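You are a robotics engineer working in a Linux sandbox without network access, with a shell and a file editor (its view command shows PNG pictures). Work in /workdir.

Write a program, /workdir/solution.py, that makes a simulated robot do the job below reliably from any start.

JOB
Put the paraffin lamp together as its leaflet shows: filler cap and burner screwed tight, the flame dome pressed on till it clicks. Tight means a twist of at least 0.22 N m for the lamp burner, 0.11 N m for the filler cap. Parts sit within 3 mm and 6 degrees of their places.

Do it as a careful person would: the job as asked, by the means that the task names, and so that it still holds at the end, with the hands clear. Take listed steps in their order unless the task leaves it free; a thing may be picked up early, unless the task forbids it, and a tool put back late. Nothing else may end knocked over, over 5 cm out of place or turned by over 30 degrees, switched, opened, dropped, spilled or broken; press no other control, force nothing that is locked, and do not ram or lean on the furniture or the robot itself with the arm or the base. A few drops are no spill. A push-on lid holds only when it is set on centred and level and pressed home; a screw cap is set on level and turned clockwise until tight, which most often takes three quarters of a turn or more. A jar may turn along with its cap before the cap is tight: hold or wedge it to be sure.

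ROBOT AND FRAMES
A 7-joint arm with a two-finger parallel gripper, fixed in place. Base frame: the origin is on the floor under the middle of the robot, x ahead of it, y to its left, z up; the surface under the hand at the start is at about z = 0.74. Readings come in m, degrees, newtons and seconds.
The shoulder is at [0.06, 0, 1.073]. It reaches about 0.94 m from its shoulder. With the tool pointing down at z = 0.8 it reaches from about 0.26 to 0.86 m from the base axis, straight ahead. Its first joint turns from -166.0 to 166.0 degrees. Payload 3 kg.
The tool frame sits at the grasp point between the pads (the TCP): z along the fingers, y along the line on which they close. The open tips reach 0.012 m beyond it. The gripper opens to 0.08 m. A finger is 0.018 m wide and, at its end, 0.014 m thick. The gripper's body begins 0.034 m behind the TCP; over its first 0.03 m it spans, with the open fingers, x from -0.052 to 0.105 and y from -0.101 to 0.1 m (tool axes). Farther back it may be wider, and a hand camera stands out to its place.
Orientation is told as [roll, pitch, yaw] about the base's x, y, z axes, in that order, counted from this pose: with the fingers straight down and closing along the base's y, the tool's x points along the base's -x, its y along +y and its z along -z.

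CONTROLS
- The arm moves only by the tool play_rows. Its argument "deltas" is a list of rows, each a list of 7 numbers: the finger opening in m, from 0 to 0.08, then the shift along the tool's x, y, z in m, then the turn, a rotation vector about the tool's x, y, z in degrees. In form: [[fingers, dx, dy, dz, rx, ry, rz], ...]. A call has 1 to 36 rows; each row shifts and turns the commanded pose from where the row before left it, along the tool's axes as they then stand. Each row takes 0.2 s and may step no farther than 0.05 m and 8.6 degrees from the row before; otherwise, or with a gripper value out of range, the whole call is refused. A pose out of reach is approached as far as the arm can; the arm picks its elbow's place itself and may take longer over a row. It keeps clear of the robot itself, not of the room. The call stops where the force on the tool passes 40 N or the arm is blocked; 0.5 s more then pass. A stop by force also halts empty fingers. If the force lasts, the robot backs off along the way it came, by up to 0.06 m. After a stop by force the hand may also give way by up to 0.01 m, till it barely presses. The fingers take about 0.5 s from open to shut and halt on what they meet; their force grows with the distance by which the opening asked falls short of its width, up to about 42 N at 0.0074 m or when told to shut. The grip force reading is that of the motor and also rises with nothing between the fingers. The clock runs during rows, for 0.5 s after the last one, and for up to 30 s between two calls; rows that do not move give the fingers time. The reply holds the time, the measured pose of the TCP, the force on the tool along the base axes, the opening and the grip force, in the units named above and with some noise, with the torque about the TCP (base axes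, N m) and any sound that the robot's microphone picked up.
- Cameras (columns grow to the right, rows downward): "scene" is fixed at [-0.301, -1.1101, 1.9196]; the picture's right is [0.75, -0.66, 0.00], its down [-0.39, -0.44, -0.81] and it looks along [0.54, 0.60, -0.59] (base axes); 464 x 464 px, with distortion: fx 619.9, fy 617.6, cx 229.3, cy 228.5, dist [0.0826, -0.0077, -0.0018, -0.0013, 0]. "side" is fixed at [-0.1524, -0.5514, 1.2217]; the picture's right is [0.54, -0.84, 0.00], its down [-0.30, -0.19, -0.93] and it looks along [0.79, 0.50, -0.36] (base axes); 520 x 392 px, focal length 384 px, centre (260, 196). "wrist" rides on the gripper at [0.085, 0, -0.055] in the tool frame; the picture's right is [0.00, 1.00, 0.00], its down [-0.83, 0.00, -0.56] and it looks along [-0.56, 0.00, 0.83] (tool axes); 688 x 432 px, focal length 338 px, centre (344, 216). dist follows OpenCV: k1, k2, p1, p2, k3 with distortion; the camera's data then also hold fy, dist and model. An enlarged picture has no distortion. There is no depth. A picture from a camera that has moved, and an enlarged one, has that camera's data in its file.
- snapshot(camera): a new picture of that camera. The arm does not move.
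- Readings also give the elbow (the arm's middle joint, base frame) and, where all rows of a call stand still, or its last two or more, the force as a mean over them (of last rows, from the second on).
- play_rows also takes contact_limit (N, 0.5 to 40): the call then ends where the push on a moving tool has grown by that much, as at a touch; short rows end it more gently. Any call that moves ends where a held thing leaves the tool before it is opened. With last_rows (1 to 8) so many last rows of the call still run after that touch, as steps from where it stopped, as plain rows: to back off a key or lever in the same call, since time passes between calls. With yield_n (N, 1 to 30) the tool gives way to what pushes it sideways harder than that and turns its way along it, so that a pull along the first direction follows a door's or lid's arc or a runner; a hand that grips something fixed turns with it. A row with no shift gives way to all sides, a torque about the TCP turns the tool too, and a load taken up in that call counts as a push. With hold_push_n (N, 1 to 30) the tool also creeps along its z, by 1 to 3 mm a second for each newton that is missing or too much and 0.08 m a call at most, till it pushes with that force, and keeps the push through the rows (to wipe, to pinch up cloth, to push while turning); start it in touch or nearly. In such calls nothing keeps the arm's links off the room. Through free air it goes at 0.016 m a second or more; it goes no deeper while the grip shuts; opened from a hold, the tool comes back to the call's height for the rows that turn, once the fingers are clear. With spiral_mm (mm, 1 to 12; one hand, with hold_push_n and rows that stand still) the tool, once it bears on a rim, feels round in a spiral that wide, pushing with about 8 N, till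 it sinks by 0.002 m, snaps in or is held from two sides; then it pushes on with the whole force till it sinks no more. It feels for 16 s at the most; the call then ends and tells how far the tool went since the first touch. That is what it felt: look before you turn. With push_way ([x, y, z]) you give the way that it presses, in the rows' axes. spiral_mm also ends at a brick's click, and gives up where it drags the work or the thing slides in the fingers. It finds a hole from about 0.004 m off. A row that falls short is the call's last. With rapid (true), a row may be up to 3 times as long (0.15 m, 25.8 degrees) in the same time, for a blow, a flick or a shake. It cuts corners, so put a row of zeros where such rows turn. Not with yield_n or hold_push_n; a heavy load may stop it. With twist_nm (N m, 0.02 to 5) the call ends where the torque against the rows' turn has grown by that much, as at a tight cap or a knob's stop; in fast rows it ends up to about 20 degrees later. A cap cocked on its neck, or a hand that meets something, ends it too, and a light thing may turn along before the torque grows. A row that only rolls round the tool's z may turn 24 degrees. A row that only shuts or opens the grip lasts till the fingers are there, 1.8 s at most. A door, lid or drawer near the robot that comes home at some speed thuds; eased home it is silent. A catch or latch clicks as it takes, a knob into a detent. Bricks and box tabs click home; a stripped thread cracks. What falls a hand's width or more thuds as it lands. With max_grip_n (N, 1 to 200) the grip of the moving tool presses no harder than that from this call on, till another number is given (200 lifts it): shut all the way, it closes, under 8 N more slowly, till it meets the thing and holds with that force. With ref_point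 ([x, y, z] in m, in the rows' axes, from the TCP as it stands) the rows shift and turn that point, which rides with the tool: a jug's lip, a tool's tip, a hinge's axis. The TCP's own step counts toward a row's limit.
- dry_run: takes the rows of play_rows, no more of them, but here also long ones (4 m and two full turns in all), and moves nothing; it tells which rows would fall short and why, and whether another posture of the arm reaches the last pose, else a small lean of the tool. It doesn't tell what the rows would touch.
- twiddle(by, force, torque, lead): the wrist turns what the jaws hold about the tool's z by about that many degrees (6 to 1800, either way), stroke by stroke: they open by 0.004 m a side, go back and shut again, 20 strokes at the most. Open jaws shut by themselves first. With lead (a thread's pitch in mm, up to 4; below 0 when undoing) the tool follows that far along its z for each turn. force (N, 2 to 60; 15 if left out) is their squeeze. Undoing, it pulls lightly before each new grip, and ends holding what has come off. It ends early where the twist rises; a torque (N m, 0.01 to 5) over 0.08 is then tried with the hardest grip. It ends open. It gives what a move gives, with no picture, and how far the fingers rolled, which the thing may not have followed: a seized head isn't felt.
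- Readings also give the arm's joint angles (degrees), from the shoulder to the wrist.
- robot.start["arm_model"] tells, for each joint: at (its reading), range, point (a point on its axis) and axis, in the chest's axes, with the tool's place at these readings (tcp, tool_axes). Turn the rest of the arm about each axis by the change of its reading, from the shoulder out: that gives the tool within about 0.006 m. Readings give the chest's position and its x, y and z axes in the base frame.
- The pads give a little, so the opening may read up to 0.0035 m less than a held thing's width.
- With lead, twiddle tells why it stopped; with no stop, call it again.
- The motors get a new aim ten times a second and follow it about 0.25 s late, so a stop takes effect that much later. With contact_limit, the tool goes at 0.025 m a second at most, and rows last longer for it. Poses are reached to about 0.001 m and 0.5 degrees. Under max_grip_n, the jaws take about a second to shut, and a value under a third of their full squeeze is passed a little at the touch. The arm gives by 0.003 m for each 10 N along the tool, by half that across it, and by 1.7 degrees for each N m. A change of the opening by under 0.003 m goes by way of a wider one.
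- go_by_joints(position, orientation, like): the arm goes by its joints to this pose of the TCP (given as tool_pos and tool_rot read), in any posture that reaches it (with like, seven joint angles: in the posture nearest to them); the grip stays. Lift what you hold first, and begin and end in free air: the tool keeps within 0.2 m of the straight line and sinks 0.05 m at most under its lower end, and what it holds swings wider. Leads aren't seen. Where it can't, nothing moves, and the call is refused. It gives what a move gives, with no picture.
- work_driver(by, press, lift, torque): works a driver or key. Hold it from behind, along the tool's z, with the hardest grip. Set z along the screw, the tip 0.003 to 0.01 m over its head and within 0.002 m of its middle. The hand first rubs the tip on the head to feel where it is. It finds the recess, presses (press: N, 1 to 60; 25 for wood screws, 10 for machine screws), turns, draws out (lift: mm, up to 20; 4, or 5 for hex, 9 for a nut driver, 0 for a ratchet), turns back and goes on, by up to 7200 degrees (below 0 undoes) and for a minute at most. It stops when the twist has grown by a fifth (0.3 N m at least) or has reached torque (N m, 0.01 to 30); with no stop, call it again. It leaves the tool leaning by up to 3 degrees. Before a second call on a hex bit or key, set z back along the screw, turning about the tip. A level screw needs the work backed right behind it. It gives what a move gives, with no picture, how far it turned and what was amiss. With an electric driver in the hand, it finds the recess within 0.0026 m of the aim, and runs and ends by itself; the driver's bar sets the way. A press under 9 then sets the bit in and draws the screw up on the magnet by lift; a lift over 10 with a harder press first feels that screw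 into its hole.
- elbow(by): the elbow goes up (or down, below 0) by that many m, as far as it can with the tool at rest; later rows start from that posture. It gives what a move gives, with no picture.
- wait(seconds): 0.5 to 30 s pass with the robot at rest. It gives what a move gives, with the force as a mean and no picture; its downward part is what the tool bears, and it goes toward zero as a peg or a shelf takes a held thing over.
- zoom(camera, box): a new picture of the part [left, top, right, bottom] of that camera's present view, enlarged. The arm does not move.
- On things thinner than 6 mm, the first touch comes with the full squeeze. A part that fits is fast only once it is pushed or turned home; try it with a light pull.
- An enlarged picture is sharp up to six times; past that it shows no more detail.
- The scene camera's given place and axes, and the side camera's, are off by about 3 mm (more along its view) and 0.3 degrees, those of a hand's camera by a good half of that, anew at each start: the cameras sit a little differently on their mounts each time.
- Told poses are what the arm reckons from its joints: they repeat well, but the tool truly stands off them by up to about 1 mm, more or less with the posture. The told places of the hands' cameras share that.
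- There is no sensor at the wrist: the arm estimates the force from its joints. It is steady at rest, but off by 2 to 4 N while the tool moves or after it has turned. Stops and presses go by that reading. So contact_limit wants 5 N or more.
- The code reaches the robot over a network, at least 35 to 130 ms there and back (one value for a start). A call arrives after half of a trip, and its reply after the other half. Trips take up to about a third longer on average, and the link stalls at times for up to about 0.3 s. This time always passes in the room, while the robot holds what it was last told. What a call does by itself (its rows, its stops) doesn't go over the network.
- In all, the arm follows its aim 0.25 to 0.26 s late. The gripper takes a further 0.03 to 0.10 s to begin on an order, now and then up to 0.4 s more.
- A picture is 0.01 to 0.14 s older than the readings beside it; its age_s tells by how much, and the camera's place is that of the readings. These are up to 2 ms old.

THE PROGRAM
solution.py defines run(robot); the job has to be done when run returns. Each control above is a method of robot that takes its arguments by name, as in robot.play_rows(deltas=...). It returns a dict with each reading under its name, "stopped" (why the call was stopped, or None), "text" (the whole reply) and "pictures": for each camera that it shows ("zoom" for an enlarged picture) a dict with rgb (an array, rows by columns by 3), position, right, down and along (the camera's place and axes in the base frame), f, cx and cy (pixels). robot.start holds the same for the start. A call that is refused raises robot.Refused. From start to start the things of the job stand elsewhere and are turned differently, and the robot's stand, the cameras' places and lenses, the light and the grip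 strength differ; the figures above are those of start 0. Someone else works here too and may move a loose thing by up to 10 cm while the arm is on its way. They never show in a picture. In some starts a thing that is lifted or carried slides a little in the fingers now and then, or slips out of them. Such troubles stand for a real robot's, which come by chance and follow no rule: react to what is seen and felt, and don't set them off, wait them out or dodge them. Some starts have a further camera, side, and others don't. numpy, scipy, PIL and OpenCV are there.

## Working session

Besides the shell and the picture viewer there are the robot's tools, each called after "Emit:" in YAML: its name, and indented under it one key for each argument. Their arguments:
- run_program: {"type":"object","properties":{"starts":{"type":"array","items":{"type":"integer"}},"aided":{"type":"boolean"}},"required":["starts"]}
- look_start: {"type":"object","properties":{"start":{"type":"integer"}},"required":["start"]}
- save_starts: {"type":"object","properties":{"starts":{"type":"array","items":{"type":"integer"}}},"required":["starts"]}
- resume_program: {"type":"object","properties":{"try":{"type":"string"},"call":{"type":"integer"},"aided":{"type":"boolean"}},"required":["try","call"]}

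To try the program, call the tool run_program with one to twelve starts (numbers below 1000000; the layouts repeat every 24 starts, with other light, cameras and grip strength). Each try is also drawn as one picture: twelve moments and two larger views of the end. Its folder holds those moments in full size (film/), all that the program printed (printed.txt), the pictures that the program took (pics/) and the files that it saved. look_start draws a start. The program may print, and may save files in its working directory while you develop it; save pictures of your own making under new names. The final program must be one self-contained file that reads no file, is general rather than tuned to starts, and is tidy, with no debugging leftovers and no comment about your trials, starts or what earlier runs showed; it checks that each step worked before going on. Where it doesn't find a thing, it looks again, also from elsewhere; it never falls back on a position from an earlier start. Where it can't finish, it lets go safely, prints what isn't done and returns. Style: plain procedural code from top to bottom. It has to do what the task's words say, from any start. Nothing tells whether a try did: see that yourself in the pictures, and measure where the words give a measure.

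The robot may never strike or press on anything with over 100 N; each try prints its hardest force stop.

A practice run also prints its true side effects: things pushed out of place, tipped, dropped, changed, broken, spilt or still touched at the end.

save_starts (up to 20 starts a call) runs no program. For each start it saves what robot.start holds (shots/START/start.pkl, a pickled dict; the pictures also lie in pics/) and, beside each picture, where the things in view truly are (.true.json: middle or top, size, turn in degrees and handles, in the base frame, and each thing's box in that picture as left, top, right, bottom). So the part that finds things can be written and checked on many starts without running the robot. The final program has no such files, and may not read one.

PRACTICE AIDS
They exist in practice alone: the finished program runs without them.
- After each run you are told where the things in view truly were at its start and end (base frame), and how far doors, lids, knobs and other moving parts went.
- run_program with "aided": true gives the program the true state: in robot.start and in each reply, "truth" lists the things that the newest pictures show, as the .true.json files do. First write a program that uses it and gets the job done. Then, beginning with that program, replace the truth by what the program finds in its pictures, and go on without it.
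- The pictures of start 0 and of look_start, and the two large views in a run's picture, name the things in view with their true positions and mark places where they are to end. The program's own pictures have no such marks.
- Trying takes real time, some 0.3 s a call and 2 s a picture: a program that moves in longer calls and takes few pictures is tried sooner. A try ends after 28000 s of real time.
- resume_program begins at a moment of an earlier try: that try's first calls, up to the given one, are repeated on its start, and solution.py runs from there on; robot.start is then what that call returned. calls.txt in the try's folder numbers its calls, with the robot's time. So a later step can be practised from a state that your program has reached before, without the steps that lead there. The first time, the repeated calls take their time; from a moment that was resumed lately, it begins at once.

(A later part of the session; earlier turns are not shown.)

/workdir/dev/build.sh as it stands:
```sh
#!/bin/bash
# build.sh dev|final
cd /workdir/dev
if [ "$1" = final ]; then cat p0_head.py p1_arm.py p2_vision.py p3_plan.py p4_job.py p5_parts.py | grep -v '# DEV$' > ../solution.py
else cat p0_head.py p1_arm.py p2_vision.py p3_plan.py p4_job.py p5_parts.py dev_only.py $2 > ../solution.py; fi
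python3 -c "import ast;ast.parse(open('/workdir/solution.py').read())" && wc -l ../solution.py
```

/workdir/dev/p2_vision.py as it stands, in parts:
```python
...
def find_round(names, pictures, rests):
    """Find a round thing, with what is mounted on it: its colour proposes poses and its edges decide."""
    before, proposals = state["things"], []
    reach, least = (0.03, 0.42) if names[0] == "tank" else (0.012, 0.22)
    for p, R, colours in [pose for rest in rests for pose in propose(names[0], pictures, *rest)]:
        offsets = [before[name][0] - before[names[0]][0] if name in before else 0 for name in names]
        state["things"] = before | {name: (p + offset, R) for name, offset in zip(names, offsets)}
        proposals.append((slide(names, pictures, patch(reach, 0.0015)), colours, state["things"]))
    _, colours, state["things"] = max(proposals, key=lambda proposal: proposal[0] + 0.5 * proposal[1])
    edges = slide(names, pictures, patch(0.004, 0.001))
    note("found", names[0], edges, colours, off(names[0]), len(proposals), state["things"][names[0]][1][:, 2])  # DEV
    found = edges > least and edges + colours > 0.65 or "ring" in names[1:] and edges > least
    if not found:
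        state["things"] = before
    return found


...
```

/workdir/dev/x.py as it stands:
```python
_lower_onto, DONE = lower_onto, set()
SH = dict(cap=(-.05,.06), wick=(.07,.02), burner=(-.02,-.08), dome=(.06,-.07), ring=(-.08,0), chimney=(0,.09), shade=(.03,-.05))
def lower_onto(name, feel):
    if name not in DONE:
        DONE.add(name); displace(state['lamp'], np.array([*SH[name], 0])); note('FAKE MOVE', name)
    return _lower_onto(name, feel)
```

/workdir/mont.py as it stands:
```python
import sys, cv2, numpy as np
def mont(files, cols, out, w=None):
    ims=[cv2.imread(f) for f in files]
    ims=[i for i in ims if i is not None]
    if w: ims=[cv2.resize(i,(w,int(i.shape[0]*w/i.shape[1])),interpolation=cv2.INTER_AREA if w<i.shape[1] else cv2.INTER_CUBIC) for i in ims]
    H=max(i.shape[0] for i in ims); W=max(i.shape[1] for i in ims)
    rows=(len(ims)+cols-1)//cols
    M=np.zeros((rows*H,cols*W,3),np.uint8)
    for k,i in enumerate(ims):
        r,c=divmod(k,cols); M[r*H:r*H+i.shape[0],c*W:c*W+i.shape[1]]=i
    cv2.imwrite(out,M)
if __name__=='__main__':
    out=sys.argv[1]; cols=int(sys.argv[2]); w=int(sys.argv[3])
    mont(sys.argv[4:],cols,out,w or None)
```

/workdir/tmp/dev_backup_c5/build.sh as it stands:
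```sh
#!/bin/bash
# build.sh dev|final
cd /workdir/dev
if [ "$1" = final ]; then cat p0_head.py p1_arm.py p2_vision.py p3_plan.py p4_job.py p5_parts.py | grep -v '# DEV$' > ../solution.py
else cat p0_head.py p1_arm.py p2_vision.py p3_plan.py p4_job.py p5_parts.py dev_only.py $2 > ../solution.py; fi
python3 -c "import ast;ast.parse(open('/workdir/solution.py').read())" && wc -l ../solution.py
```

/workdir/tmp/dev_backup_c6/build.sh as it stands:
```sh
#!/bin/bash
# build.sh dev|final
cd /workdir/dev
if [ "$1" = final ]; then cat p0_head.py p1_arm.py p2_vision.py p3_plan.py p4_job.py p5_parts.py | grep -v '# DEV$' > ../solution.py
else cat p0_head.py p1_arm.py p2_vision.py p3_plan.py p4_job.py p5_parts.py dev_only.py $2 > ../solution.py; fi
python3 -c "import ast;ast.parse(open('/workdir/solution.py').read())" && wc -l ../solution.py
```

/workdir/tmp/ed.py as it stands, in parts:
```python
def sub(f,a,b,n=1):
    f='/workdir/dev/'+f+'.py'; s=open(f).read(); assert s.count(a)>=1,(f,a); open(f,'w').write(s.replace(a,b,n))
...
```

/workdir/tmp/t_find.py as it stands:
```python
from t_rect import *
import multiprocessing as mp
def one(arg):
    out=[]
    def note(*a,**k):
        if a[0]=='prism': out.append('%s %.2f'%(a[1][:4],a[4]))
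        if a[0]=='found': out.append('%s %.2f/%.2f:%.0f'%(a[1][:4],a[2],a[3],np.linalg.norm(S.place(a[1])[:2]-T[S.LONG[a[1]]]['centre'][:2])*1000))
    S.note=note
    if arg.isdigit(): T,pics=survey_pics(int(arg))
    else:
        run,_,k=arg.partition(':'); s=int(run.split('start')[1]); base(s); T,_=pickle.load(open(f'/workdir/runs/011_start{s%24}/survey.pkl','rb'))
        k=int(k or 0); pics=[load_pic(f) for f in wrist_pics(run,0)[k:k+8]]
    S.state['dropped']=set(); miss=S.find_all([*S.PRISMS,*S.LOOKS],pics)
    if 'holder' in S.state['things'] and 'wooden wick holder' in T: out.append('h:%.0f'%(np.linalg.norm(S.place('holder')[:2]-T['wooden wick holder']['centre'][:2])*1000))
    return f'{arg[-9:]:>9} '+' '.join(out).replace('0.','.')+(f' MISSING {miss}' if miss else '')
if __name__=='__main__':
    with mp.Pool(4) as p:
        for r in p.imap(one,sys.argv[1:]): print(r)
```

```bash
cd /workdir/tmp; python3 - <<'E'
from ed import *
sub('p2_vision','''    found = edges > least and edges + colours > 0.65 or "ring" in names[1:] and edges > least
''','''    found = edges > least and (edges + colours > 0.65 or "ring" in names[1:])
''')
E
cd ..; dev/build.sh dev; cd tmp; time python3 t_find.py 0 1 2 3 4 5 6 7 8 9 10 11 051_start26 051_start80 051_start368 051_start223 2>&1 | cut -c1-220; cd ..; dev/build.sh dev x.py
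```

```text
1632 ../solution.py
        0 leaf .72 hold .68 tank .61/.33:2 shad .69/.40:5 ring .74/.56:4 burn .59/.65:4 dome .54/.71:3 wick .38/.59:4 cap .49/.68:0 chim .36/.49:1 h:1
        1 leaf .70 hold .66 tank .73/.38:2 shad .81/.42:3 ring .76/.64:3 burn .66/.62:1 dome .65/.69:2 wick .52/.64:2 cap .65/.77:3 chim .50/.50:2 h:3
        2 leaf .76 hold .67 tank .70/.39:2 shad .76/.39:4 ring .77/.59:2 burn .65/.63:4 dome .69/.30:2 wick .52/.62:2 cap .64/.78:1 chim .57/.47:2 h:3
        3 leaf .72 hold .68 tank .72/.37:1 shad .76/.43:2 ring .76/.58:3 burn .65/.61:3 dome .65/.66:2 wick .53/.65:1 cap .56/.71:2 chim .43/.47:2 h:4
        4 leaf .67 hold .70 tank .72/.41:1 shad .83/.41:1 ring .79/.62:1 burn .74/.60:2 dome .70/.67:2 wick .56/.60:1 cap .62/.72:1 chim .63/.47:1 h:2
        5 leaf .79 hold .70 tank .71/.38:1 shad .79/.40:1 ring .75/.62:3 burn .66/.64:1 dome .68/.75:2 wick .57/.58:2 cap .69/.81:1 chim .50/.37:1 h:4
        6 leaf .68 hold .68 tank .77/.39:2 shad .82/.41:0 ring .77/.64:1 burn .70/.62:1 dome .69/.65:2 wick .58/.60:1 cap .75/.83:1 chim .45/.50:2 h:3
        7 leaf .69 hold .68 tank .72/.41:3 shad .76/.41:1 ring .73/.50:2 burn .61/.58:2 dome .56/.61:2 wick .49/.63:3 cap .66/.67:3 chim .36/.47:2 h:5
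        8 leaf .72 hold .74 tank .72/.37:2 shad .79/.42:1 ring .71/.53:2 burn .66/.70:4 dome .67/.70:2 wick .57/.63:3 cap .63/.78:1 chim .47/.42:3 h:3
        9 leaf .69 hold .69 tank .68/.36:1 shad .66/.38:3 ring .79/.67:1 burn .59/.55:3 dome .62/.68:1 wick .45/.60:3 cap .48/.60:2 chim .38/.44:2 h:2
       10 leaf .74 hold .63 tank .72/.40:0 shad .79/.41:1 ring .77/.52:1 burn .67/.61:1 dome .67/.76:0 wick .49/.61:1 cap .51/.68:1 chim .41/.48:1 h:1
       11 leaf .69 hold .66 tank .62/.36:3 shad .65/.41:5 ring .73/.56:3 burn .56/.52:5 dome .52/.61:4 wick .40/.60:2 cap .49/.72:4 chim .36/.36:5 h:4
1_start26 leaf .76 hold .54 tank .71/.37:2 shad .16/.01:776 shad .70/.38:3 ring .78/.63:1 burn .71/.44:3 dome .68/.24:3 wick .53/.67:2 cap .67/.69:2 chim .33/.27:2 chim .33/.20:2 h:3
1_start80 leaf .67 hold .74 tank .67/.38:1 shad .70/.38:3 ring .65/.32:1 burn .69/.72:3 dome .61/.69:2 wick .38/.58:3 cap .52/.74:3 chim .40/.36:1 h:3
_start368 leaf .70 hold .70 tank .76/.36:2 shad .75/.39:1 ring .76/.64:0 burn .69/.69:3 dome .68/.66:2 wick .59/.63:3 cap .68/.78:1 chim .54/.38:1 h:3
_start223 leaf .69 hold .67 tank .72/.40:2 shad .78/.42:1 ring .75/.59:3 burn .66/.58:3 dome .60/.62:3 wick .56/.62:2 cap .67/.79:1 chim .42/.42:2 h:3
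1638 ../solution.py
real	2m30.001s
user	4m32.911s
sys	0m6.169s
```

Emit:
run_program:
  starts: [53]
  aided: true

```text
start 53: the program ran to its end; ended at 743 s after 527 calls; force stops 0; side effects: none; picture: runs/056_start53/film.png
truly, at the start (base frame, m): lamp tank middle [0.673, 0.029, 0.78], turned 1.0 degrees; wick tube middle [0.57, -0.257, 0.78], turned 51.0 degrees; shade ring middle [0.472, 0.142, 0.746], turned 143.0 degrees; lamp chimney middle [0.686, 0.181, 0.807], turned 99.0 degrees; lamp shade middle [0.739, 0.387, 0.782], turned -171.0 degrees; filler cap middle [0.6, -0.091, 0.749], turned -82.0 degrees; lamp burner middle [0.687, -0.285, 0.799], turned -84.0 degrees; flame dome middle [0.53, -0.1, 0.757], turned 71.0 degrees
truly, at the end (base frame, m): lamp tank middle [0.673, 0.03, 0.78], turned 1.0 degrees; wick tube middle [0.673, 0.03, 0.809], turned 81.0 degrees; shade ring middle [0.672, 0.03, 0.833], turned 124.0 degrees; lamp chimney middle [0.672, 0.03, 0.894], turned 78.0 degrees; lamp shade middle [0.671, 0.029, 0.871], turned 139.0 degrees; filler cap middle [0.728, 0.03, 0.816], turned 158.0 degrees; lamp burner middle [0.673, 0.03, 0.826], turned -69.0 degrees; flame dome middle [0.673, 0.03, 0.844], turned 91.0 degrees
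shade: the lamp is not where it was seen
The lamp is put together.
```

```bash
cd /workdir; grep -E "found tank|FAKE|TROUBLE|placed|CAUGHT" runs/056_start53/log.txt | cut -c1-140; dev/build.sh final; python3 - <<'E'
import ast,re
src=open('/workdir/solution.py').read(); t=ast.parse(src)
defs=[n.name for n in t.body if isinstance(n,(ast.FunctionDef,ast.ClassDef))]+[x.id for n in t.body if isinstance(n,ast.Assign) for x in n.targets if isinstance(x,ast.Name)]
used=[n.id for n in ast.walk(t) if isinstance(n,ast.Name) and isinstance(n.ctx,ast.Load)]
print('unused',[d for d in defs if d not in used])
import builtins
for f in t.body:
    if isinstance(f,ast.FunctionDef):
        st={n.id for n in ast.walk(f) if isinstance(n,ast.Name) and isinstance(n.ctx,ast.Store)}|{a.arg for n in ast.walk(f) if isinstance(n,ast.arguments) for a in n.args+([n.kwarg] if n.kwarg else [])}|{n.name for n in ast.walk(f) if isinstance(n,ast.ExceptHandler) and n.name}
        ld={n.id for n in ast.walk(f) if isinstance(n,ast.Name) and isinstance(n.ctx,ast.Load)}
        if st-ld-{'_'}: print(f.name,'unused locals',st-ld-{'_'})
        und=ld-st-set(defs)-set(dir(builtins))-{'np','cv2','cKDTree','Rotation'}
        if und: print(f.name,'undefined',und)
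print(max(len(l) for l in src.splitlines()), [i+1 for i,l in enumerate(src.splitlines()) if len(l)>128])
print(re.findall(r'#.*',src))
E
```

```text
20 t26 found tank 0.701 0.376 err[ 0.5 -0.5] 4 [0 0 1]
61 t104 FAKE MOVE cap
72 t116 found tank 0.686 0.338 err[-0.5  0. ] 5 [0 0 1]
84 t129 placed cap [0.53 -0.254 0] (157 1)
148 t255 FAKE MOVE wick
158 t264 found tank 0.685 0.354 err[ 0. -1.] 5 [0 0 1]
179 t288 placed wick [0.112 -0.799 0] (81 1)
199 t310 FAKE MOVE burner
208 t317 found tank 0.611 0.359 err[0.5 0. ] 5 [0 0 1]
226 t338 placed burner [-0.139 0.04 0] (305 1)
294 t462 FAKE MOVE dome
303 t470 found tank 0.649 0.356 err[-1. -1.] 5 [0 0 1]
324 t492 placed dome [0.411 -0.326 0] (90 1)
342 t512 FAKE MOVE ring
353 t522 found tank 0.668 0.332 err[-1.  0.] 5 [0 0 1]
374 t546 placed ring [-0.022 -0.534 0] (123 1)
394 t568 FAKE MOVE chimney
404 t578 found tank 0.712 0.197 err[-2.  1.] 5 [0 0 1]
425 t600 placed chimney [0.192 0.825 0] (77 1)
443 t621 FAKE MOVE shade
454 t632 found tank 0.172 0 err[ 30.5 -18.5] 5 [0 0 1]
454 t632 TROUBLE the lamp is not where it was seen
483 t673 found tank 0.6 0.293 err[-1.  1.] 5 [0 0 1]
524 t738 placed shade [0.079 -0.301 0] (138 1)
1544 ../solution.py
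unused ['run']
sweep unused locals {'score'}
131 [551, 641, 649, 793, 1102]
['# Profiles of the round things: (radius, height) in mm, up the outside and down the inside.', '# How a loose thing shows: its colour and bands of (height, inner, outer radius), in mm.', '# The parts whose colour strong light can wash out, and how well their edges alone must then agree.', '# How a dropped part may come to rest, besides upright on the table: height of its support in mm, tilt in degrees.', "# The leaflet and the burner's holder: half length and cross-section (depth, height), in m.", "# The leaflet's face in columns of 20 mm, by height in m: green drawings (#) and what is not green (.).", '###.....# .... .....",', '###.##..### #.. #...",', '###.###.",', '###. ##.###.###.. ..",', "# The parts in the leaflet's order, in mm. tips: the fingertips' height over the part's bottom; width: where it is", "# gripped; over: the height that it has to pass over; rest, home: its bottom's height when set on and when fast;", '# guide: what it is aimed by, first the piece that takes it.', '# Where a fallen part can be gripped: height along it and width there in mm, and how far askew in degrees.', '# From the first place it can be stood up.', '# Where the tank and the holder are gripped to slide them: place on them and width in m, step of heading in degrees.', "# Boxes round the hand's body and its camera: from and to along the tool's x, y and z, in m.", '# Views over the table: distance from the shoulder, height, bearing, heading against the bearing, lean.', "# Views of the tank's neck for checking the hand camera: its place in the tool frame, lean, heading.", '# ---------------------------------------------------------------- arm geometry', '# ----------------------------------------------------------------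 moving', '# ---------------------------------------------------------------- pictures', '# ---------------------------------------------------------------- finding things by their colours', '#.")', '# ---------------------------------------------------------------- measuring things by their edges', '# ---------------------------------------------------------------- keeping clear', '# ---------------------------------------------------------------- looking', '# What lies behind and beside the things, such as a wall, is unknown and counts as solid.', '# ---------------------------------------------------------------- carrying the parts', '# ---------------------------------------------------------------- making the parts fast', '# ---------------------------------------------------------------- the job']
```

```bash
cd /workdir; cp solution.py tmp/final_v1.py; cp -r dev tmp/dev_backup_c7
```

```text
(no output)
```

Emit:
run_program:
  starts: [12,13,14,15]

```text
start 12: the program ran to its end; ended at 698 s after 500 calls; force stops 0; side effects: none; picture: runs/057_start12/film.png
truly, at the start (base frame, m): lamp tank middle [0.706, -0.005, 0.78], turned -100.0 degrees; wick tube middle [0.726, -0.213, 0.78], turned 80.0 degrees; shade ring middle [0.574, 0.207, 0.746], turned 74.0 degrees; lamp chimney middle [0.836, -0.161, 0.807], turned 10.0 degrees; lamp shade middle [0.944, 0.059, 0.782], turned -155.0 degrees; filler cap middle [0.677, -0.148, 0.749], turned -151.0 degrees; lamp burner middle [0.561, -0.285, 0.799], turned -106.0 degrees; flame dome middle [0.694, -0.375, 0.757], turned -38.0 degrees
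truly, at the end (base frame, m): lamp tank middle [0.706, -0.004, 0.78], turned -102.0 degrees; wick tube middle [0.706, -0.004, 0.809], turned 98.0 degrees; shade ring middle [0.705, -0.004, 0.833], turned 54.0 degrees; lamp chimney middle [0.706, -0.005, 0.894], turned 20.0 degrees; lamp shade middle [0.706, -0.004, 0.871], turned 135.0 degrees; filler cap middle [0.694, -0.058, 0.816], turned -141.0 degrees; lamp burner middle [0.706, -0.004, 0.826], turned -95.0 degrees; flame dome middle [0.706, -0.004, 0.844], turned -8.0 degrees
The lamp is put together.

start 13: the program ran to its end; ended at 887 s after 579 calls; force stops 0; side effects: none; picture: runs/057_start13/film.png
truly, at the start (base frame, m): lamp tank middle [0.692, -0.089, 0.78], turned -94.0 degrees; wick tube middle [0.801, -0.284, 0.78], turned 89.0 degrees; shade ring middle [0.511, 0.067, 0.746], turned -102.0 degrees; lamp chimney middle [0.537, -0.128, 0.807], turned 173.0 degrees; lamp shade middle [0.564, 0.281, 0.782], turned -50.0 degrees; filler cap middle [0.799, -0.228, 0.749], turned -170.0 degrees; lamp burner middle [0.574, -0.332, 0.799], turned -60.0 degrees; flame dome middle [0.741, -0.234, 0.757], turned 58.0 degrees; wooden wick holder middle [0.554, -0.298, 0.768], turned -60.0 degrees
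truly, at the end (base frame, m): lamp tank middle [0.692, -0.088, 0.78], turned -95.0 degrees; wick tube middle [0.692, -0.088, 0.809], turned 107.0 degrees; shade ring middle [0.693, -0.088, 0.833], turned -138.0 degrees; lamp chimney middle [0.692, -0.087, 0.894], turned -177.0 degrees; lamp shade middle [0.692, -0.089, 0.871], turned -92.0 degrees; filler cap middle [0.687, -0.143, 0.816], turned -161.0 degrees; lamp burner middle [0.692, -0.088, 0.826], turned -43.0 degrees; flame dome middle [0.692, -0.088, 0.844], turned 67.0 degrees
shade: the shade has slipped out of the fingers
The lamp is put together.

start 14: the program ran to its end; ended at 766 s after 507 calls; force stops 0; side effects: none; picture: runs/057_start14/film.png
truly, at the start (base frame, m): lamp tank middle [0.601, -0.124, 0.78], turned -100.0 degrees; wick tube middle [0.669, 0.028, 0.78], turned -122.0 degrees; shade ring middle [0.535, 0.096, 0.746], turned -136.0 degrees; lamp chimney middle [0.677, 0.129, 0.807], turned 65.0 degrees; lamp shade middle [0.588, 0.315, 0.782], turned 55.0 degrees; filler cap middle [0.432, -0.337, 0.749], turned -136.0 degrees; lamp burner middle [0.58, -0.365, 0.799], turned -90.0 degrees; flame dome middle [0.692, -0.332, 0.757], turned -13.0 degrees; wooden wick holder middle [0.58, -0.325, 0.768], turned -90.0 degrees
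truly, at the end (base frame, m): lamp tank middle [0.6, -0.125, 0.78], turned -101.0 degrees; wick tube middle [0.6, -0.125, 0.809], turned -143.0 degrees; shade ring middle [0.599, -0.125, 0.833], turned -169.0 degrees; lamp chimney middle [0.599, -0.125, 0.894], turned 34.0 degrees; lamp shade middle [0.6, -0.125, 0.871], turned 5.0 degrees; filler cap middle [0.589, -0.179, 0.816], turned -113.0 degrees; lamp burner middle [0.6, -0.125, 0.826], turned -86.0 degrees; flame dome middle [0.6, -0.125, 0.844], turned 12.0 degrees
dome: the dome is not where it was seen
ring: the lamp is not where it was seen
The lamp is put together.

start 15: the program ran to its end; ended at 593 s after 403 calls; force stops 0; side effects: none; picture: runs/057_start15/film.png
truly, at the start (base frame, m): lamp tank middle [0.541, -0.039, 0.78], turned -110.0 degrees; wick tube middle [0.835, -0.244, 0.78], turned 157.0 degrees; shade ring middle [0.763, -0.009, 0.746], turned -166.0 degrees; lamp chimney middle [0.79, 0.123, 0.807], turned -86.0 degrees; lamp shade middle [0.663, 0.146, 0.782], turned -66.0 degrees; filler cap middle [0.536, -0.232, 0.749], turned -9.0 degrees; lamp burner middle [0.722, -0.312, 0.799], turned -89.0 degrees; flame dome middle [0.86, -0.35, 0.757], turned 157.0 degrees
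truly, at the end (base frame, m): lamp tank middle [0.54, -0.04, 0.78], turned -111.0 degrees; wick tube middle [0.54, -0.04, 0.809], turned 165.0 degrees; shade ring middle [0.54, -0.04, 0.833], turned -167.0 degrees; lamp chimney middle [0.541, -0.04, 0.894], turned -96.0 degrees; lamp shade middle [0.541, -0.04, 0.871], turned -76.0 degrees; filler cap middle [0.52, -0.091, 0.816], turned 9.0 degrees; lamp burner middle [0.54, -0.04, 0.826], turned -87.0 degrees; flame dome middle [0.54, -0.04, 0.844], turned 8.0 degrees
The lamp is put together.
```

View /workdir/runs/057_start14/film.png

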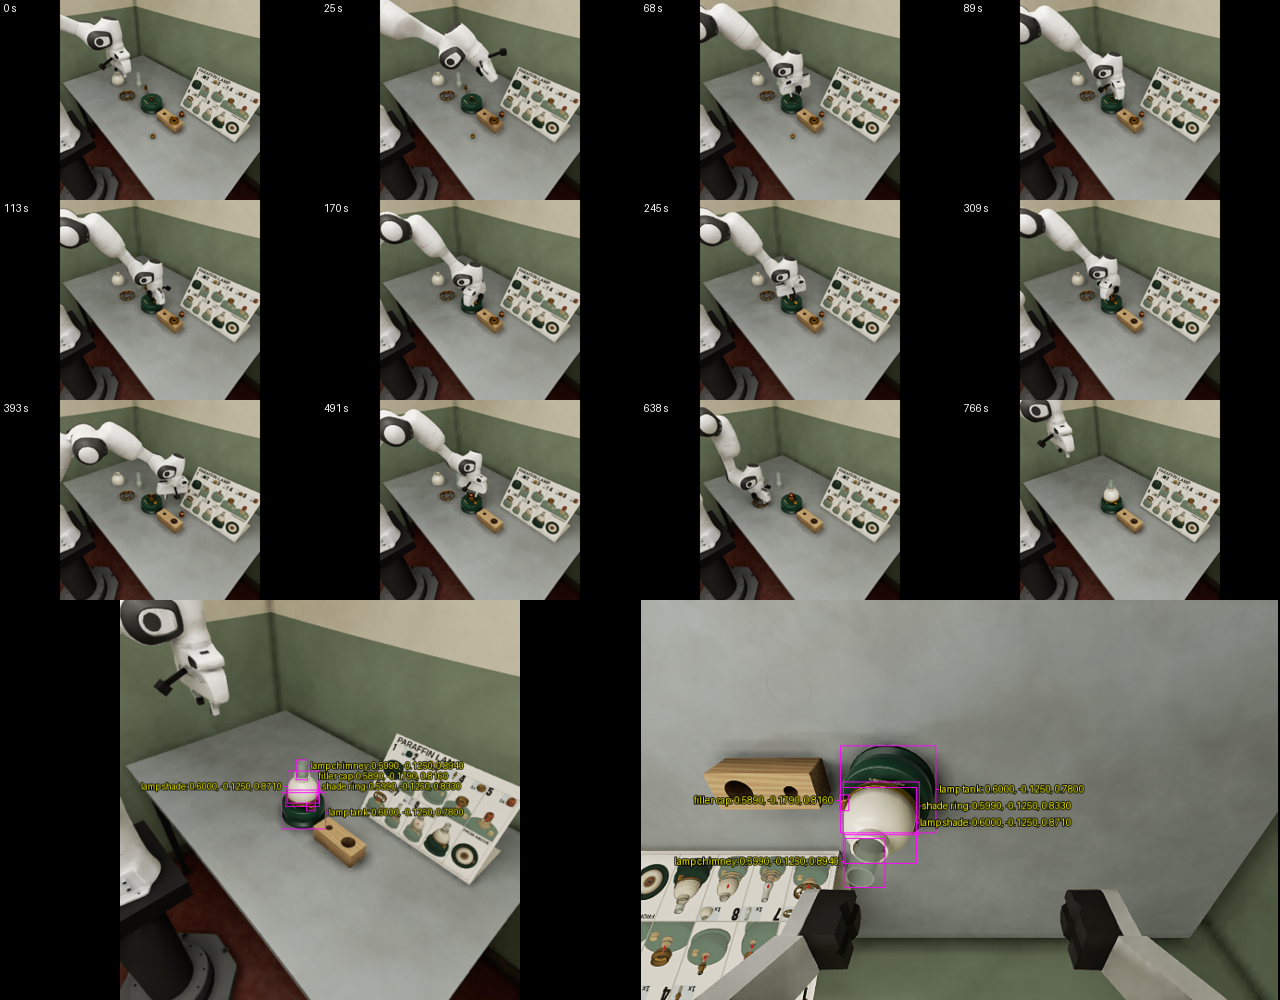

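```bash
cd /workdir; ls runs/057_start14; ls runs/057_start14/pics | wc -l; cut -c1-150 runs/057_start14/calls.txt | sed -n 250,400p | awk '{print $1,$2,$3,$4,$5}' | paste - - - - | column -t | cut -c1-200 | head -60
```

```text
calls.txt
film
film.png
pics
printed.txt
solution.py
174bash: column: command not found
```

```bash
cd /workdir/runs/057_start14; sed -n 1,3p calls.txt | cut -c1-200; awk 'NR>=235 && NR<=420' calls.txt | grep -E "zoom|snapshot" | cut -c1-60 | paste - - - | cut -c1-200; ls pics | grep png | tail -60 | tr '\n' ' '
```

```text
1 1.4 s play_rows
2 2.3 s play_rows
3 4.1 s go_by_joints
237 386.2 s zoom	238 386.6 s zoom	246 397.8 s zoom
251 405.3 s snapshot	253 407.3 s snapshot	255 409.3 s snapshot
257 411.5 s snapshot	259 415.0 s snapshot	263 422.5 s snapshot
265 424.4 s snapshot	267 427.0 s snapshot	275 457.7 s zoom
287 468.8 s zoom	294 477.8 s zoom	295 478.0 s zoom
309 492.7 s zoom	317 501.3 s zoom	329 512.0 s zoom
337 520.3 s zoom	338 520.6 s zoom	351 534.1 s zoom
358 546.4 s zoom	359 553.1 s zoom	361 555.1 s snapshot
367 560.7 s zoom	368 568.8 s zoom	373 575.4 s zoom
380 594.1 s snapshot	382 596.1 s snapshot	384 598.0 s snapshot
386 600.3 s snapshot	388 603.6 s snapshot	392 611.1 s snapshot
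394 613.7 s snapshot	396 615.8 s snapshot	403 635.4 s zoom
415 646.3 s zoom	419 651.8 s zoom	420 652.0 s zoom
159_zoom.png 168_zoom.png 169_zoom.png 184_zoom.png 190_zoom.png 199_zoom.png 206_zoom.png 207_zoom.png 223_zoom.png 227_zoom.png 270_zoom.png 271_zoom.png 280_zoom.png 285_wrist.png 287_wrist.png 289_wrist.png 291_wrist.png 294_wrist.png 298_wrist.png 300_wrist.png 302_wrist.png 311_zoom.png 324_zoom.png 331_zoom.png 332_zoom.png 347_zoom.png 355_zoom.png 367_zoom.png 376_zoom.png 377_zoom.png 390_zoom.png 398_zoom.png 399_zoom.png 401_wrist.png 407_zoom.png 408_zoom.png 414_zoom.png 421_wrist.png 423_wrist.png 425_wrist.png 427_wrist.png 429_wrist.png 434_wrist.png 436_wrist.png 438_wrist.png 445_zoom.png 458_zoom.png 462_zoom.png 463_zoom.png 470_zoom.png 478_zoom.png 489_zoom.png 497_zoom.png 498_zoom.png 510_zoom.png 520_zoom.png 532_zoom.png 540_zoom.png 541_zoom.png 550_zoom.png 
```

```bash
cd /workdir; P=runs/057_start14/pics; python3 mont.py tmp/m.png 3 460 $P/280_zoom.png $P/311_zoom.png $P/398_zoom.png $P/399_zoom.png $P/401_wrist.png $P/407_zoom.png $P/408_zoom.png $P/414_zoom.png $P/470_zoom.png
```

```text
(no output)
```

View /workdir/tmp/m.png

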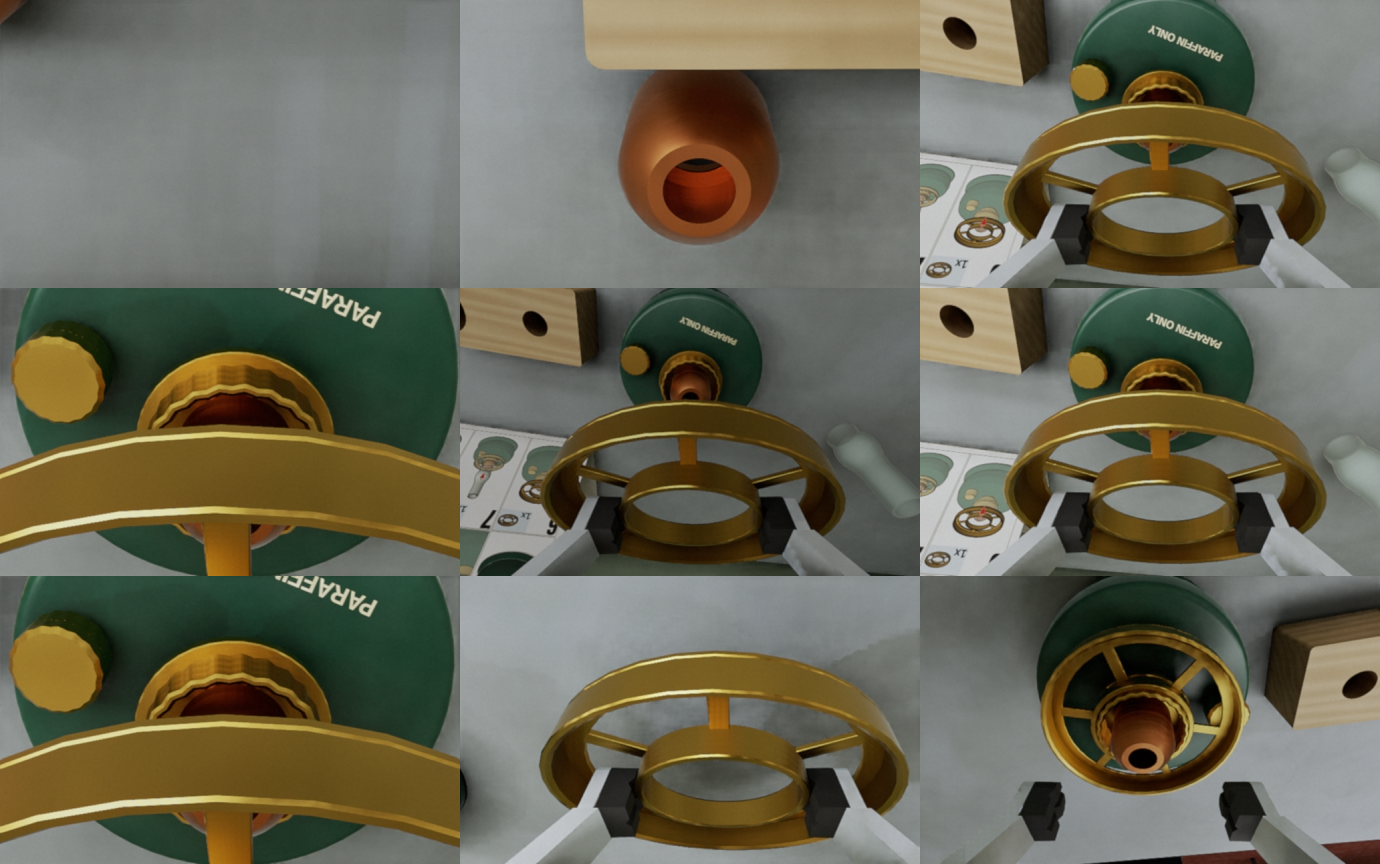

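Emit:
run_program:
  starts: [16,17,18,19]

```text
start 16: the program ran to its end; ended at 2006 s after 1408 calls; force stops 0; side effects: none; picture: runs/058_start16/film.png
truly, at the start (base frame, m): lamp tank middle [0.665, 0.006, 0.78], turned -5.0 degrees; wick tube middle [0.713, -0.449, 0.78], turned 151.0 degrees; shade ring middle [0.491, -0.087, 0.746], turned 172.0 degrees; lamp chimney middle [0.685, 0.257, 0.807], turned -28.0 degrees; lamp shade middle [0.49, 0.274, 0.782], turned -36.0 degrees; filler cap middle [0.607, -0.141, 0.749], turned -87.0 degrees; lamp burner middle [0.531, -0.372, 0.799], turned -124.0 degrees; flame dome middle [0.823, 0.034, 0.757], turned 178.0 degrees; wooden wick holder middle [0.553, -0.339, 0.768], turned -124.0 degrees
truly, at the end (base frame, m): lamp tank middle [0.658, 0.013, 0.78], turned -29.0 degrees; wick tube middle [0.658, 0.013, 0.809], turned 157.0 degrees; shade ring middle [0.657, 0.013, 0.833], turned -177.0 degrees; lamp chimney middle [0.657, 0.013, 0.894], turned -47.0 degrees; lamp shade middle [0.657, 0.013, 0.871], turned -76.0 degrees; filler cap middle [0.706, -0.014, 0.816], turned -111.0 degrees; lamp burner middle [0.658, 0.013, 0.826], turned -122.0 degrees; flame dome middle [0.658, 0.013, 0.844], turned 179.0 degrees
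burner: the wick tube does not stay in the middle of the burner
burner: the burner does not show at the foot of its thread
The lamp is put together.

start 17: the program ran to its end; ended at 786 s after 475 calls; force stops 0; side effects: none; picture: runs/058_start17/film.png
truly, at the start (base frame, m): lamp tank middle [0.532, -0.176, 0.78], turned -106.0 degrees; wick tube middle [0.777, -0.182, 0.78], turned 89.0 degrees; shade ring middle [0.562, 0.032, 0.746], turned -64.0 degrees; lamp chimney middle [0.699, -0.126, 0.807], turned 112.0 degrees; lamp shade middle [0.802, 0.137, 0.782], turned 125.0 degrees; filler cap middle [0.746, -0.317, 0.749], turned -95.0 degrees; lamp burner middle [0.627, -0.434, 0.799], turned -65.0 degrees; flame dome middle [0.764, -0.019, 0.757], turned 140.0 degrees
truly, at the end (base frame, m): lamp tank middle [0.531, -0.176, 0.78], turned -107.0 degrees; wick tube middle [0.531, -0.176, 0.809], turned 78.0 degrees; shade ring middle [0.53, -0.175, 0.833], turned -84.0 degrees; lamp chimney middle [0.532, -0.175, 0.894], turned 106.0 degrees; lamp shade middle [0.53, -0.175, 0.871], turned 93.0 degrees; filler cap middle [0.515, -0.229, 0.816], turned -97.0 degrees; lamp burner middle [0.531, -0.176, 0.826], turned -62.0 degrees; flame dome middle [0.531, -0.176, 0.844], turned 119.0 degrees
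shade: the shade has slipped out of the fingers
The lamp is put together.

start 18: the program ran to its end; ended at 837 s after 605 calls; force stops 0; side effects: none; picture: runs/058_start18/film.png
truly, at the start (base frame, m): lamp tank middle [0.671, -0.055, 0.78], turned -92.0 degrees; wick tube middle [0.61, -0.211, 0.78], turned -17.0 degrees; shade ring middle [0.789, 0.19, 0.746], turned -64.0 degrees; lamp chimney middle [0.476, -0.1, 0.807], turned -58.0 degrees; lamp shade middle [0.553, 0.201, 0.782], turned -158.0 degrees; filler cap middle [0.748, -0.424, 0.749], turned 35.0 degrees; lamp burner middle [0.584, -0.382, 0.799], turned -111.0 degrees; flame dome middle [0.868, -0.005, 0.757], turned 29.0 degrees
truly, at the end (base frame, m): lamp tank middle [0.669, -0.055, 0.78], turned -97.0 degrees; wick tube middle [0.669, -0.055, 0.809], turned -1.0 degrees; shade ring middle [0.669, -0.055, 0.833], turned -84.0 degrees; lamp chimney middle [0.668, -0.054, 0.894], turned -47.0 degrees; lamp shade middle [0.67, -0.055, 0.871], turned 162.0 degrees; filler cap middle [0.662, -0.11, 0.816], turned 60.0 degrees; lamp burner middle [0.669, -0.055, 0.826], turned -99.0 degrees; flame dome middle [0.669, -0.055, 0.844], turned 29.0 degrees
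The lamp is put together.

start 19: the program ran to its end; ended at 598 s after 265 calls; force stops 0; side effects: none; picture: runs/058_start19/film.png
truly, at the start (base frame, m): lamp tank middle [0.835, -0.212, 0.78], turned -2.0 degrees; wick tube middle [0.645, -0.514, 0.78], turned 68.0 degrees; shade ring middle [0.908, 0.042, 0.746], turned 104.0 degrees; lamp chimney middle [0.651, -0.165, 0.807], turned 30.0 degrees; lamp shade middle [0.744, 0.045, 0.782], turned -112.0 degrees; filler cap middle [0.725, -0.363, 0.749], turned -174.0 degrees; lamp burner middle [0.63, -0.367, 0.799], turned -82.0 degrees; flame dome middle [0.844, -0.07, 0.757], turned 168.0 degrees; wooden wick holder middle [0.624, -0.328, 0.768], turned -82.0 degrees
truly, at the end (base frame, m): lamp tank middle [0.835, -0.212, 0.78], turned -2.0 degrees; wick tube middle [0.645, -0.514, 0.78], turned 68.0 degrees; shade ring middle [0.908, 0.042, 0.746], turned 104.0 degrees; lamp chimney middle [0.651, -0.165, 0.807], turned 30.0 degrees; lamp shade middle [0.744, 0.045, 0.782], turned -112.0 degrees; filler cap middle [0.89, -0.213, 0.822], turned -57.0 degrees; lamp burner middle [0.589, -0.368, 0.799], turned -84.0 degrees; flame dome middle [0.844, -0.07, 0.757], turned 168.0 degrees
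cap: the hand has no room to turn the cap
cap: the hand has no room to turn the cap
cap: the hand has no room to turn the cap
cap: the hand has no room to turn the cap
cap: the hand has no room to turn the cap
cap: the hand has no room to turn the cap
Not done: cap, wick, burner, dome, ring, chimney, shade
```

View /workdir/runs/058_start19/film.png

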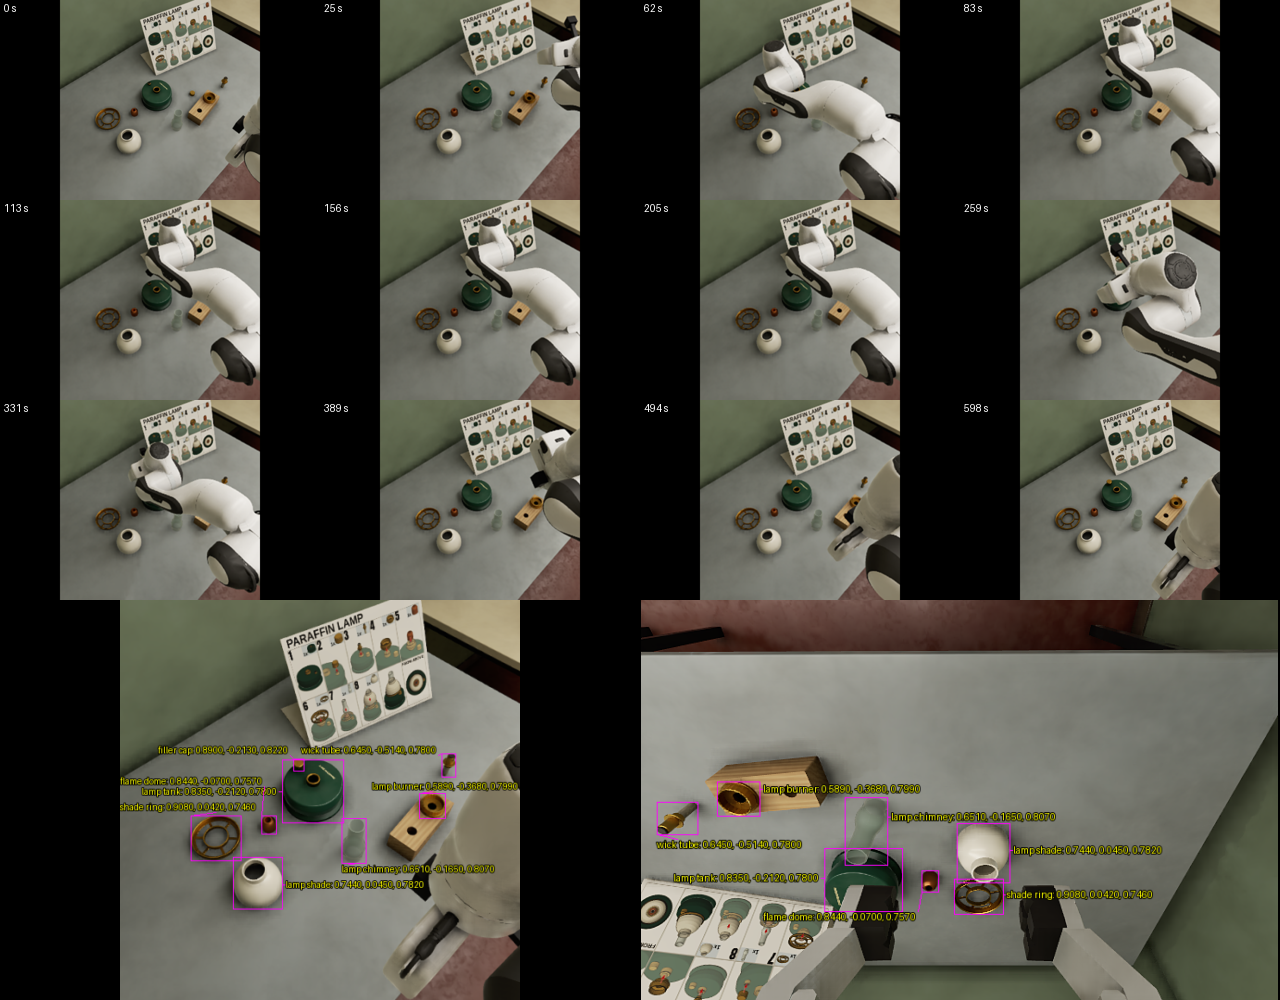

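```bash
cd /workdir; cat runs/058_start16/calls.txt | awk '{print $4}' | uniq -c | awk '{printf "%s%s ", substr($2,1,2), ($1>1?$1:"")}' | fold -w 220 | head -30; grep -n twiddle runs/058_start16/calls.txt | awk '{printf "%s ", $1}' | sed 's/:[0-9]*//g'
```

```text
pl2 go sn go sn go sn go sn go sn go3 sn go sn go sn go zo go2 zo go zo go zo go zo go zo go2 zo go zo pl2 go pl zo pl11 zo pl go2 pl4 zo2 pl8 zo pl go3 zo pl10 tw pl5 tw pl5 tw pl5 tw pl4 tw pl11 zo pl go pl4 zo pl11 zo
 pl go pl zo2 pl6 zo pl2 go2 pl4 zo pl11 zo pl go pl4 zo2 pl13 zo pl go zo pl4 tw pl5 tw pl5 tw pl5 tw pl5 tw pl11 zo2 pl go2 zo pl14 go pl zo pl9 zo pl2 zo pl2 zo pl2 zo pl2 zo pl2 zo pl2 zo pl2 go zo pl10 tw pl11 zo2 p
l go zo pl17 go pl zo pl10 zo pl2 zo pl2 zo pl2 zo pl2 go zo pl6 tw pl11 zo2 pl go zo pl13 go pl zo pl9 zo pl2 zo pl2 zo pl2 zo pl2 zo pl2 zo pl2 go zo pl6 tw pl11 zo2 pl go zo pl12 go pl zo pl4 zo pl2 zo pl2 zo pl2 zo p
l2 zo pl2 zo pl2 go zo pl8 tw pl11 zo2 pl go zo pl17 go pl zo pl10 zo pl2 zo pl2 zo pl2 zo pl2 zo pl2 zo pl2 zo pl2 go zo pl8 tw pl11 zo pl2 go2 sn go sn go sn go sn go sn go3 sn go sn go sn pl go2 zo pl17 go zo pl8 tw p
l11 zo2 pl go zo pl15 go pl zo pl10 zo pl2 zo pl2 zo pl2 zo pl2 go zo pl7 tw pl11 zo2 pl go zo pl16 go pl zo pl10 zo pl2 zo pl2 zo pl2 zo pl2 zo pl2 go zo pl8 tw pl11 zo2 pl go zo pl17 go pl zo pl10 zo pl2 zo pl2 zo pl2 
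zo pl2 zo pl2 zo pl2 go zo pl10 tw pl11 zo2 pl go zo pl13 go pl zo pl7 zo pl2 zo pl2 zo pl2 go zo pl10 tw pl11 zo2 pl go zo pl17 go pl zo pl10 zo pl2 zo pl2 zo pl2 zo pl2 go zo pl10 tw pl31 zo pl2 go2 sn go sn go sn go s
n go sn go3 sn go sn go sn pl go2 zo pl17 go zo pl7 tw pl11 zo2 pl go zo pl17 go pl zo pl10 zo pl2 zo pl2 zo pl2 zo pl2 go zo pl10 tw pl11 zo2 pl go zo pl17 go pl zo pl10 zo pl2 zo pl2 zo pl2 zo pl2 zo pl2 go zo pl10 tw 
pl11 zo2 pl go2 zo pl11 zo pl go zo2 pl13 zo pl go2 pl4 zo pl11 zo pl go2 pl4 zo2 pl13 zo pl go2 pl4 zo pl11 zo pl go2 pl4 zo2 pl13 zo pl go5 pl4 zo pl11 zo pl go3 pl4 zo2 pl14 zo pl go2 89 95 101 107 112 206 212 218 224 230 307 374 442 506 584 649 715 786 863 924 995 1079 1150 1224 
```

```bash
cd /workdir; cat tmp/lib.py tmp/t_rect.py | head -70; ls runs/058_start16/pics | grep zoom.png | tr '\n' ' ' | sed 's/_zoom.png//g'
```

```text
import sys,os,pickle,glob,time,json,numpy as np,cv2
os.chdir('/workdir/tmp'); sys.path.insert(0,'/workdir')
import solution as S
np.set_printoptions(suppress=True,precision=2)
st0=pickle.load(open('/workdir/shots/0/start.pkl','rb'))
def base(s):
    st=pickle.load(open(f'/workdir/shots/{s}/start.pkl','rb')); m={k:np.array(v,float) for k,v in st['arm_model'].items()}; chest=np.array(st['chest position'])
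    S.state.update(reading=st,model=m,chest=chest,shoulder=chest+m['point'][0],opening=.04,table=.74,held=None,mount=np.zeros(6),things={},lamp=['tank','neck','spout'],bounds=np.full(2,np.inf))
    S.state['first view']=st['pictures']['wrist'],S.tool()
def load_pic(path,width=.004):
    j=json.load(open(path[:-4]+'.json')); pic={k:(np.array(v) if isinstance(v,list) else v) for k,v in j.items()}; pic['rgb']=cv2.imread(path)[:,:,::-1].copy()
    first,(p0,R0)=S.state['first view']; A0=np.column_stack([first[k] for k in('right','down','along')]); A=np.column_stack([pic[k] for k in('right','down','along')])
    R=A@A0.T@R0; p=pic['position']-R@R0.T@(first['position']-p0)
    pic=S.prepare(pic,(p,R),width); pic['open']=pic['free'].copy(); return pic
def wrist_pics(run,after): return [f for f in sorted(glob.glob(f'/workdir/runs/{run}/pics/*_wrist.png')) if int(os.path.basename(f).split('_')[0])>after]
def from_fit(f):
    p,w,things,mount,tag,names,grip,T=pickle.load(open(f'/workdir/runs/{f}.pkl','rb')); S.state.update(things=dict(things),mount=mount,grip=grip,table=things['neck'][0][2]); S.TRUTH.update(T); return S.prepare(p,p['hand'],w)
from lib import *
S.note=lambda *a,**k: print(*a) if a[0]=='prism' else None
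out=[]
def survey_pics(s):
    base(s); T,log=pickle.load(open(f'/workdir/runs/011_start{s}/survey.pkl','rb'))
    pics=[S.prepare(*l) for l in log]
    for p in pics: p['open']=p['free'].copy()
    return T,pics
if __name__=='__main__':
  for s in (2,8,3,10):
    T,pics=survey_pics(s); S.find_prism('leaflet',pics); p,R=S.state['things']['leaflet']
    x,z=np.meshgrid(np.arange(-.24,.24,.001),np.arange(.28,-.02,-.001))
    P=p+np.stack([x,-.097+.536*z,z],-1)@R.T
    tot=0;w=0
    for pic in pics:
        px=S.project(pic,P); m=S.sample(pic['free'],px)[...,None]; tot=tot+S.sample(pic['rgb'].astype('f'),px)*m; w=w+m
    im=(tot/(w+1e-6)).astype(np.uint8)[:,:,::-1].copy()
    for k in range(0,480,40): cv2.line(im,(k,0),(k,8),(0,0,255))
    for k in range(0,300,40): cv2.line(im,(0,k),(8,k),(0,0,255))
    out.append(im)
  cv2.imwrite('o.png',cv2.resize(np.vstack([np.hstack(out[:2]),np.hstack(out[2:])]),None,fx=1.5,fy=1.5))
027 030 033 035 038 040 044 046 053 067 076 077 088 094 1016 1027 1030 1033 1036 1040 1084 1110 1129 1150 1151 1154 1174 1185 1188 1191 1194 1198 1222 1223 1226 1246 1257 1260 1263 1266 1269 1273 1297 1298 1302 1314 1317 1318 1332 1340 1352 1360 1361 1376 1384 1396 1404 1405 1419 1430 1442 1451 1452 1468 148 155 168 173 174 182 191 204 212 213 228 231 276 277 281 299 310 313 316 319 322 325 329 333 357 358 361 382 394 397 400 403 407 427 428 431 448 458 461 464 467 470 473 478 498 499 502 517 522 525 529 532 535 538 542 564 565 568 589 600 603 606 609 612 615 618 622 644 670 689 711 712 715 733 745 748 751 754 758 778 779 783 802 813 816 819 822 825 829 851 852 855 876 887 890 893 896 899 902 906 930 931 934 950 958 961 964 968 992 993 996 
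```

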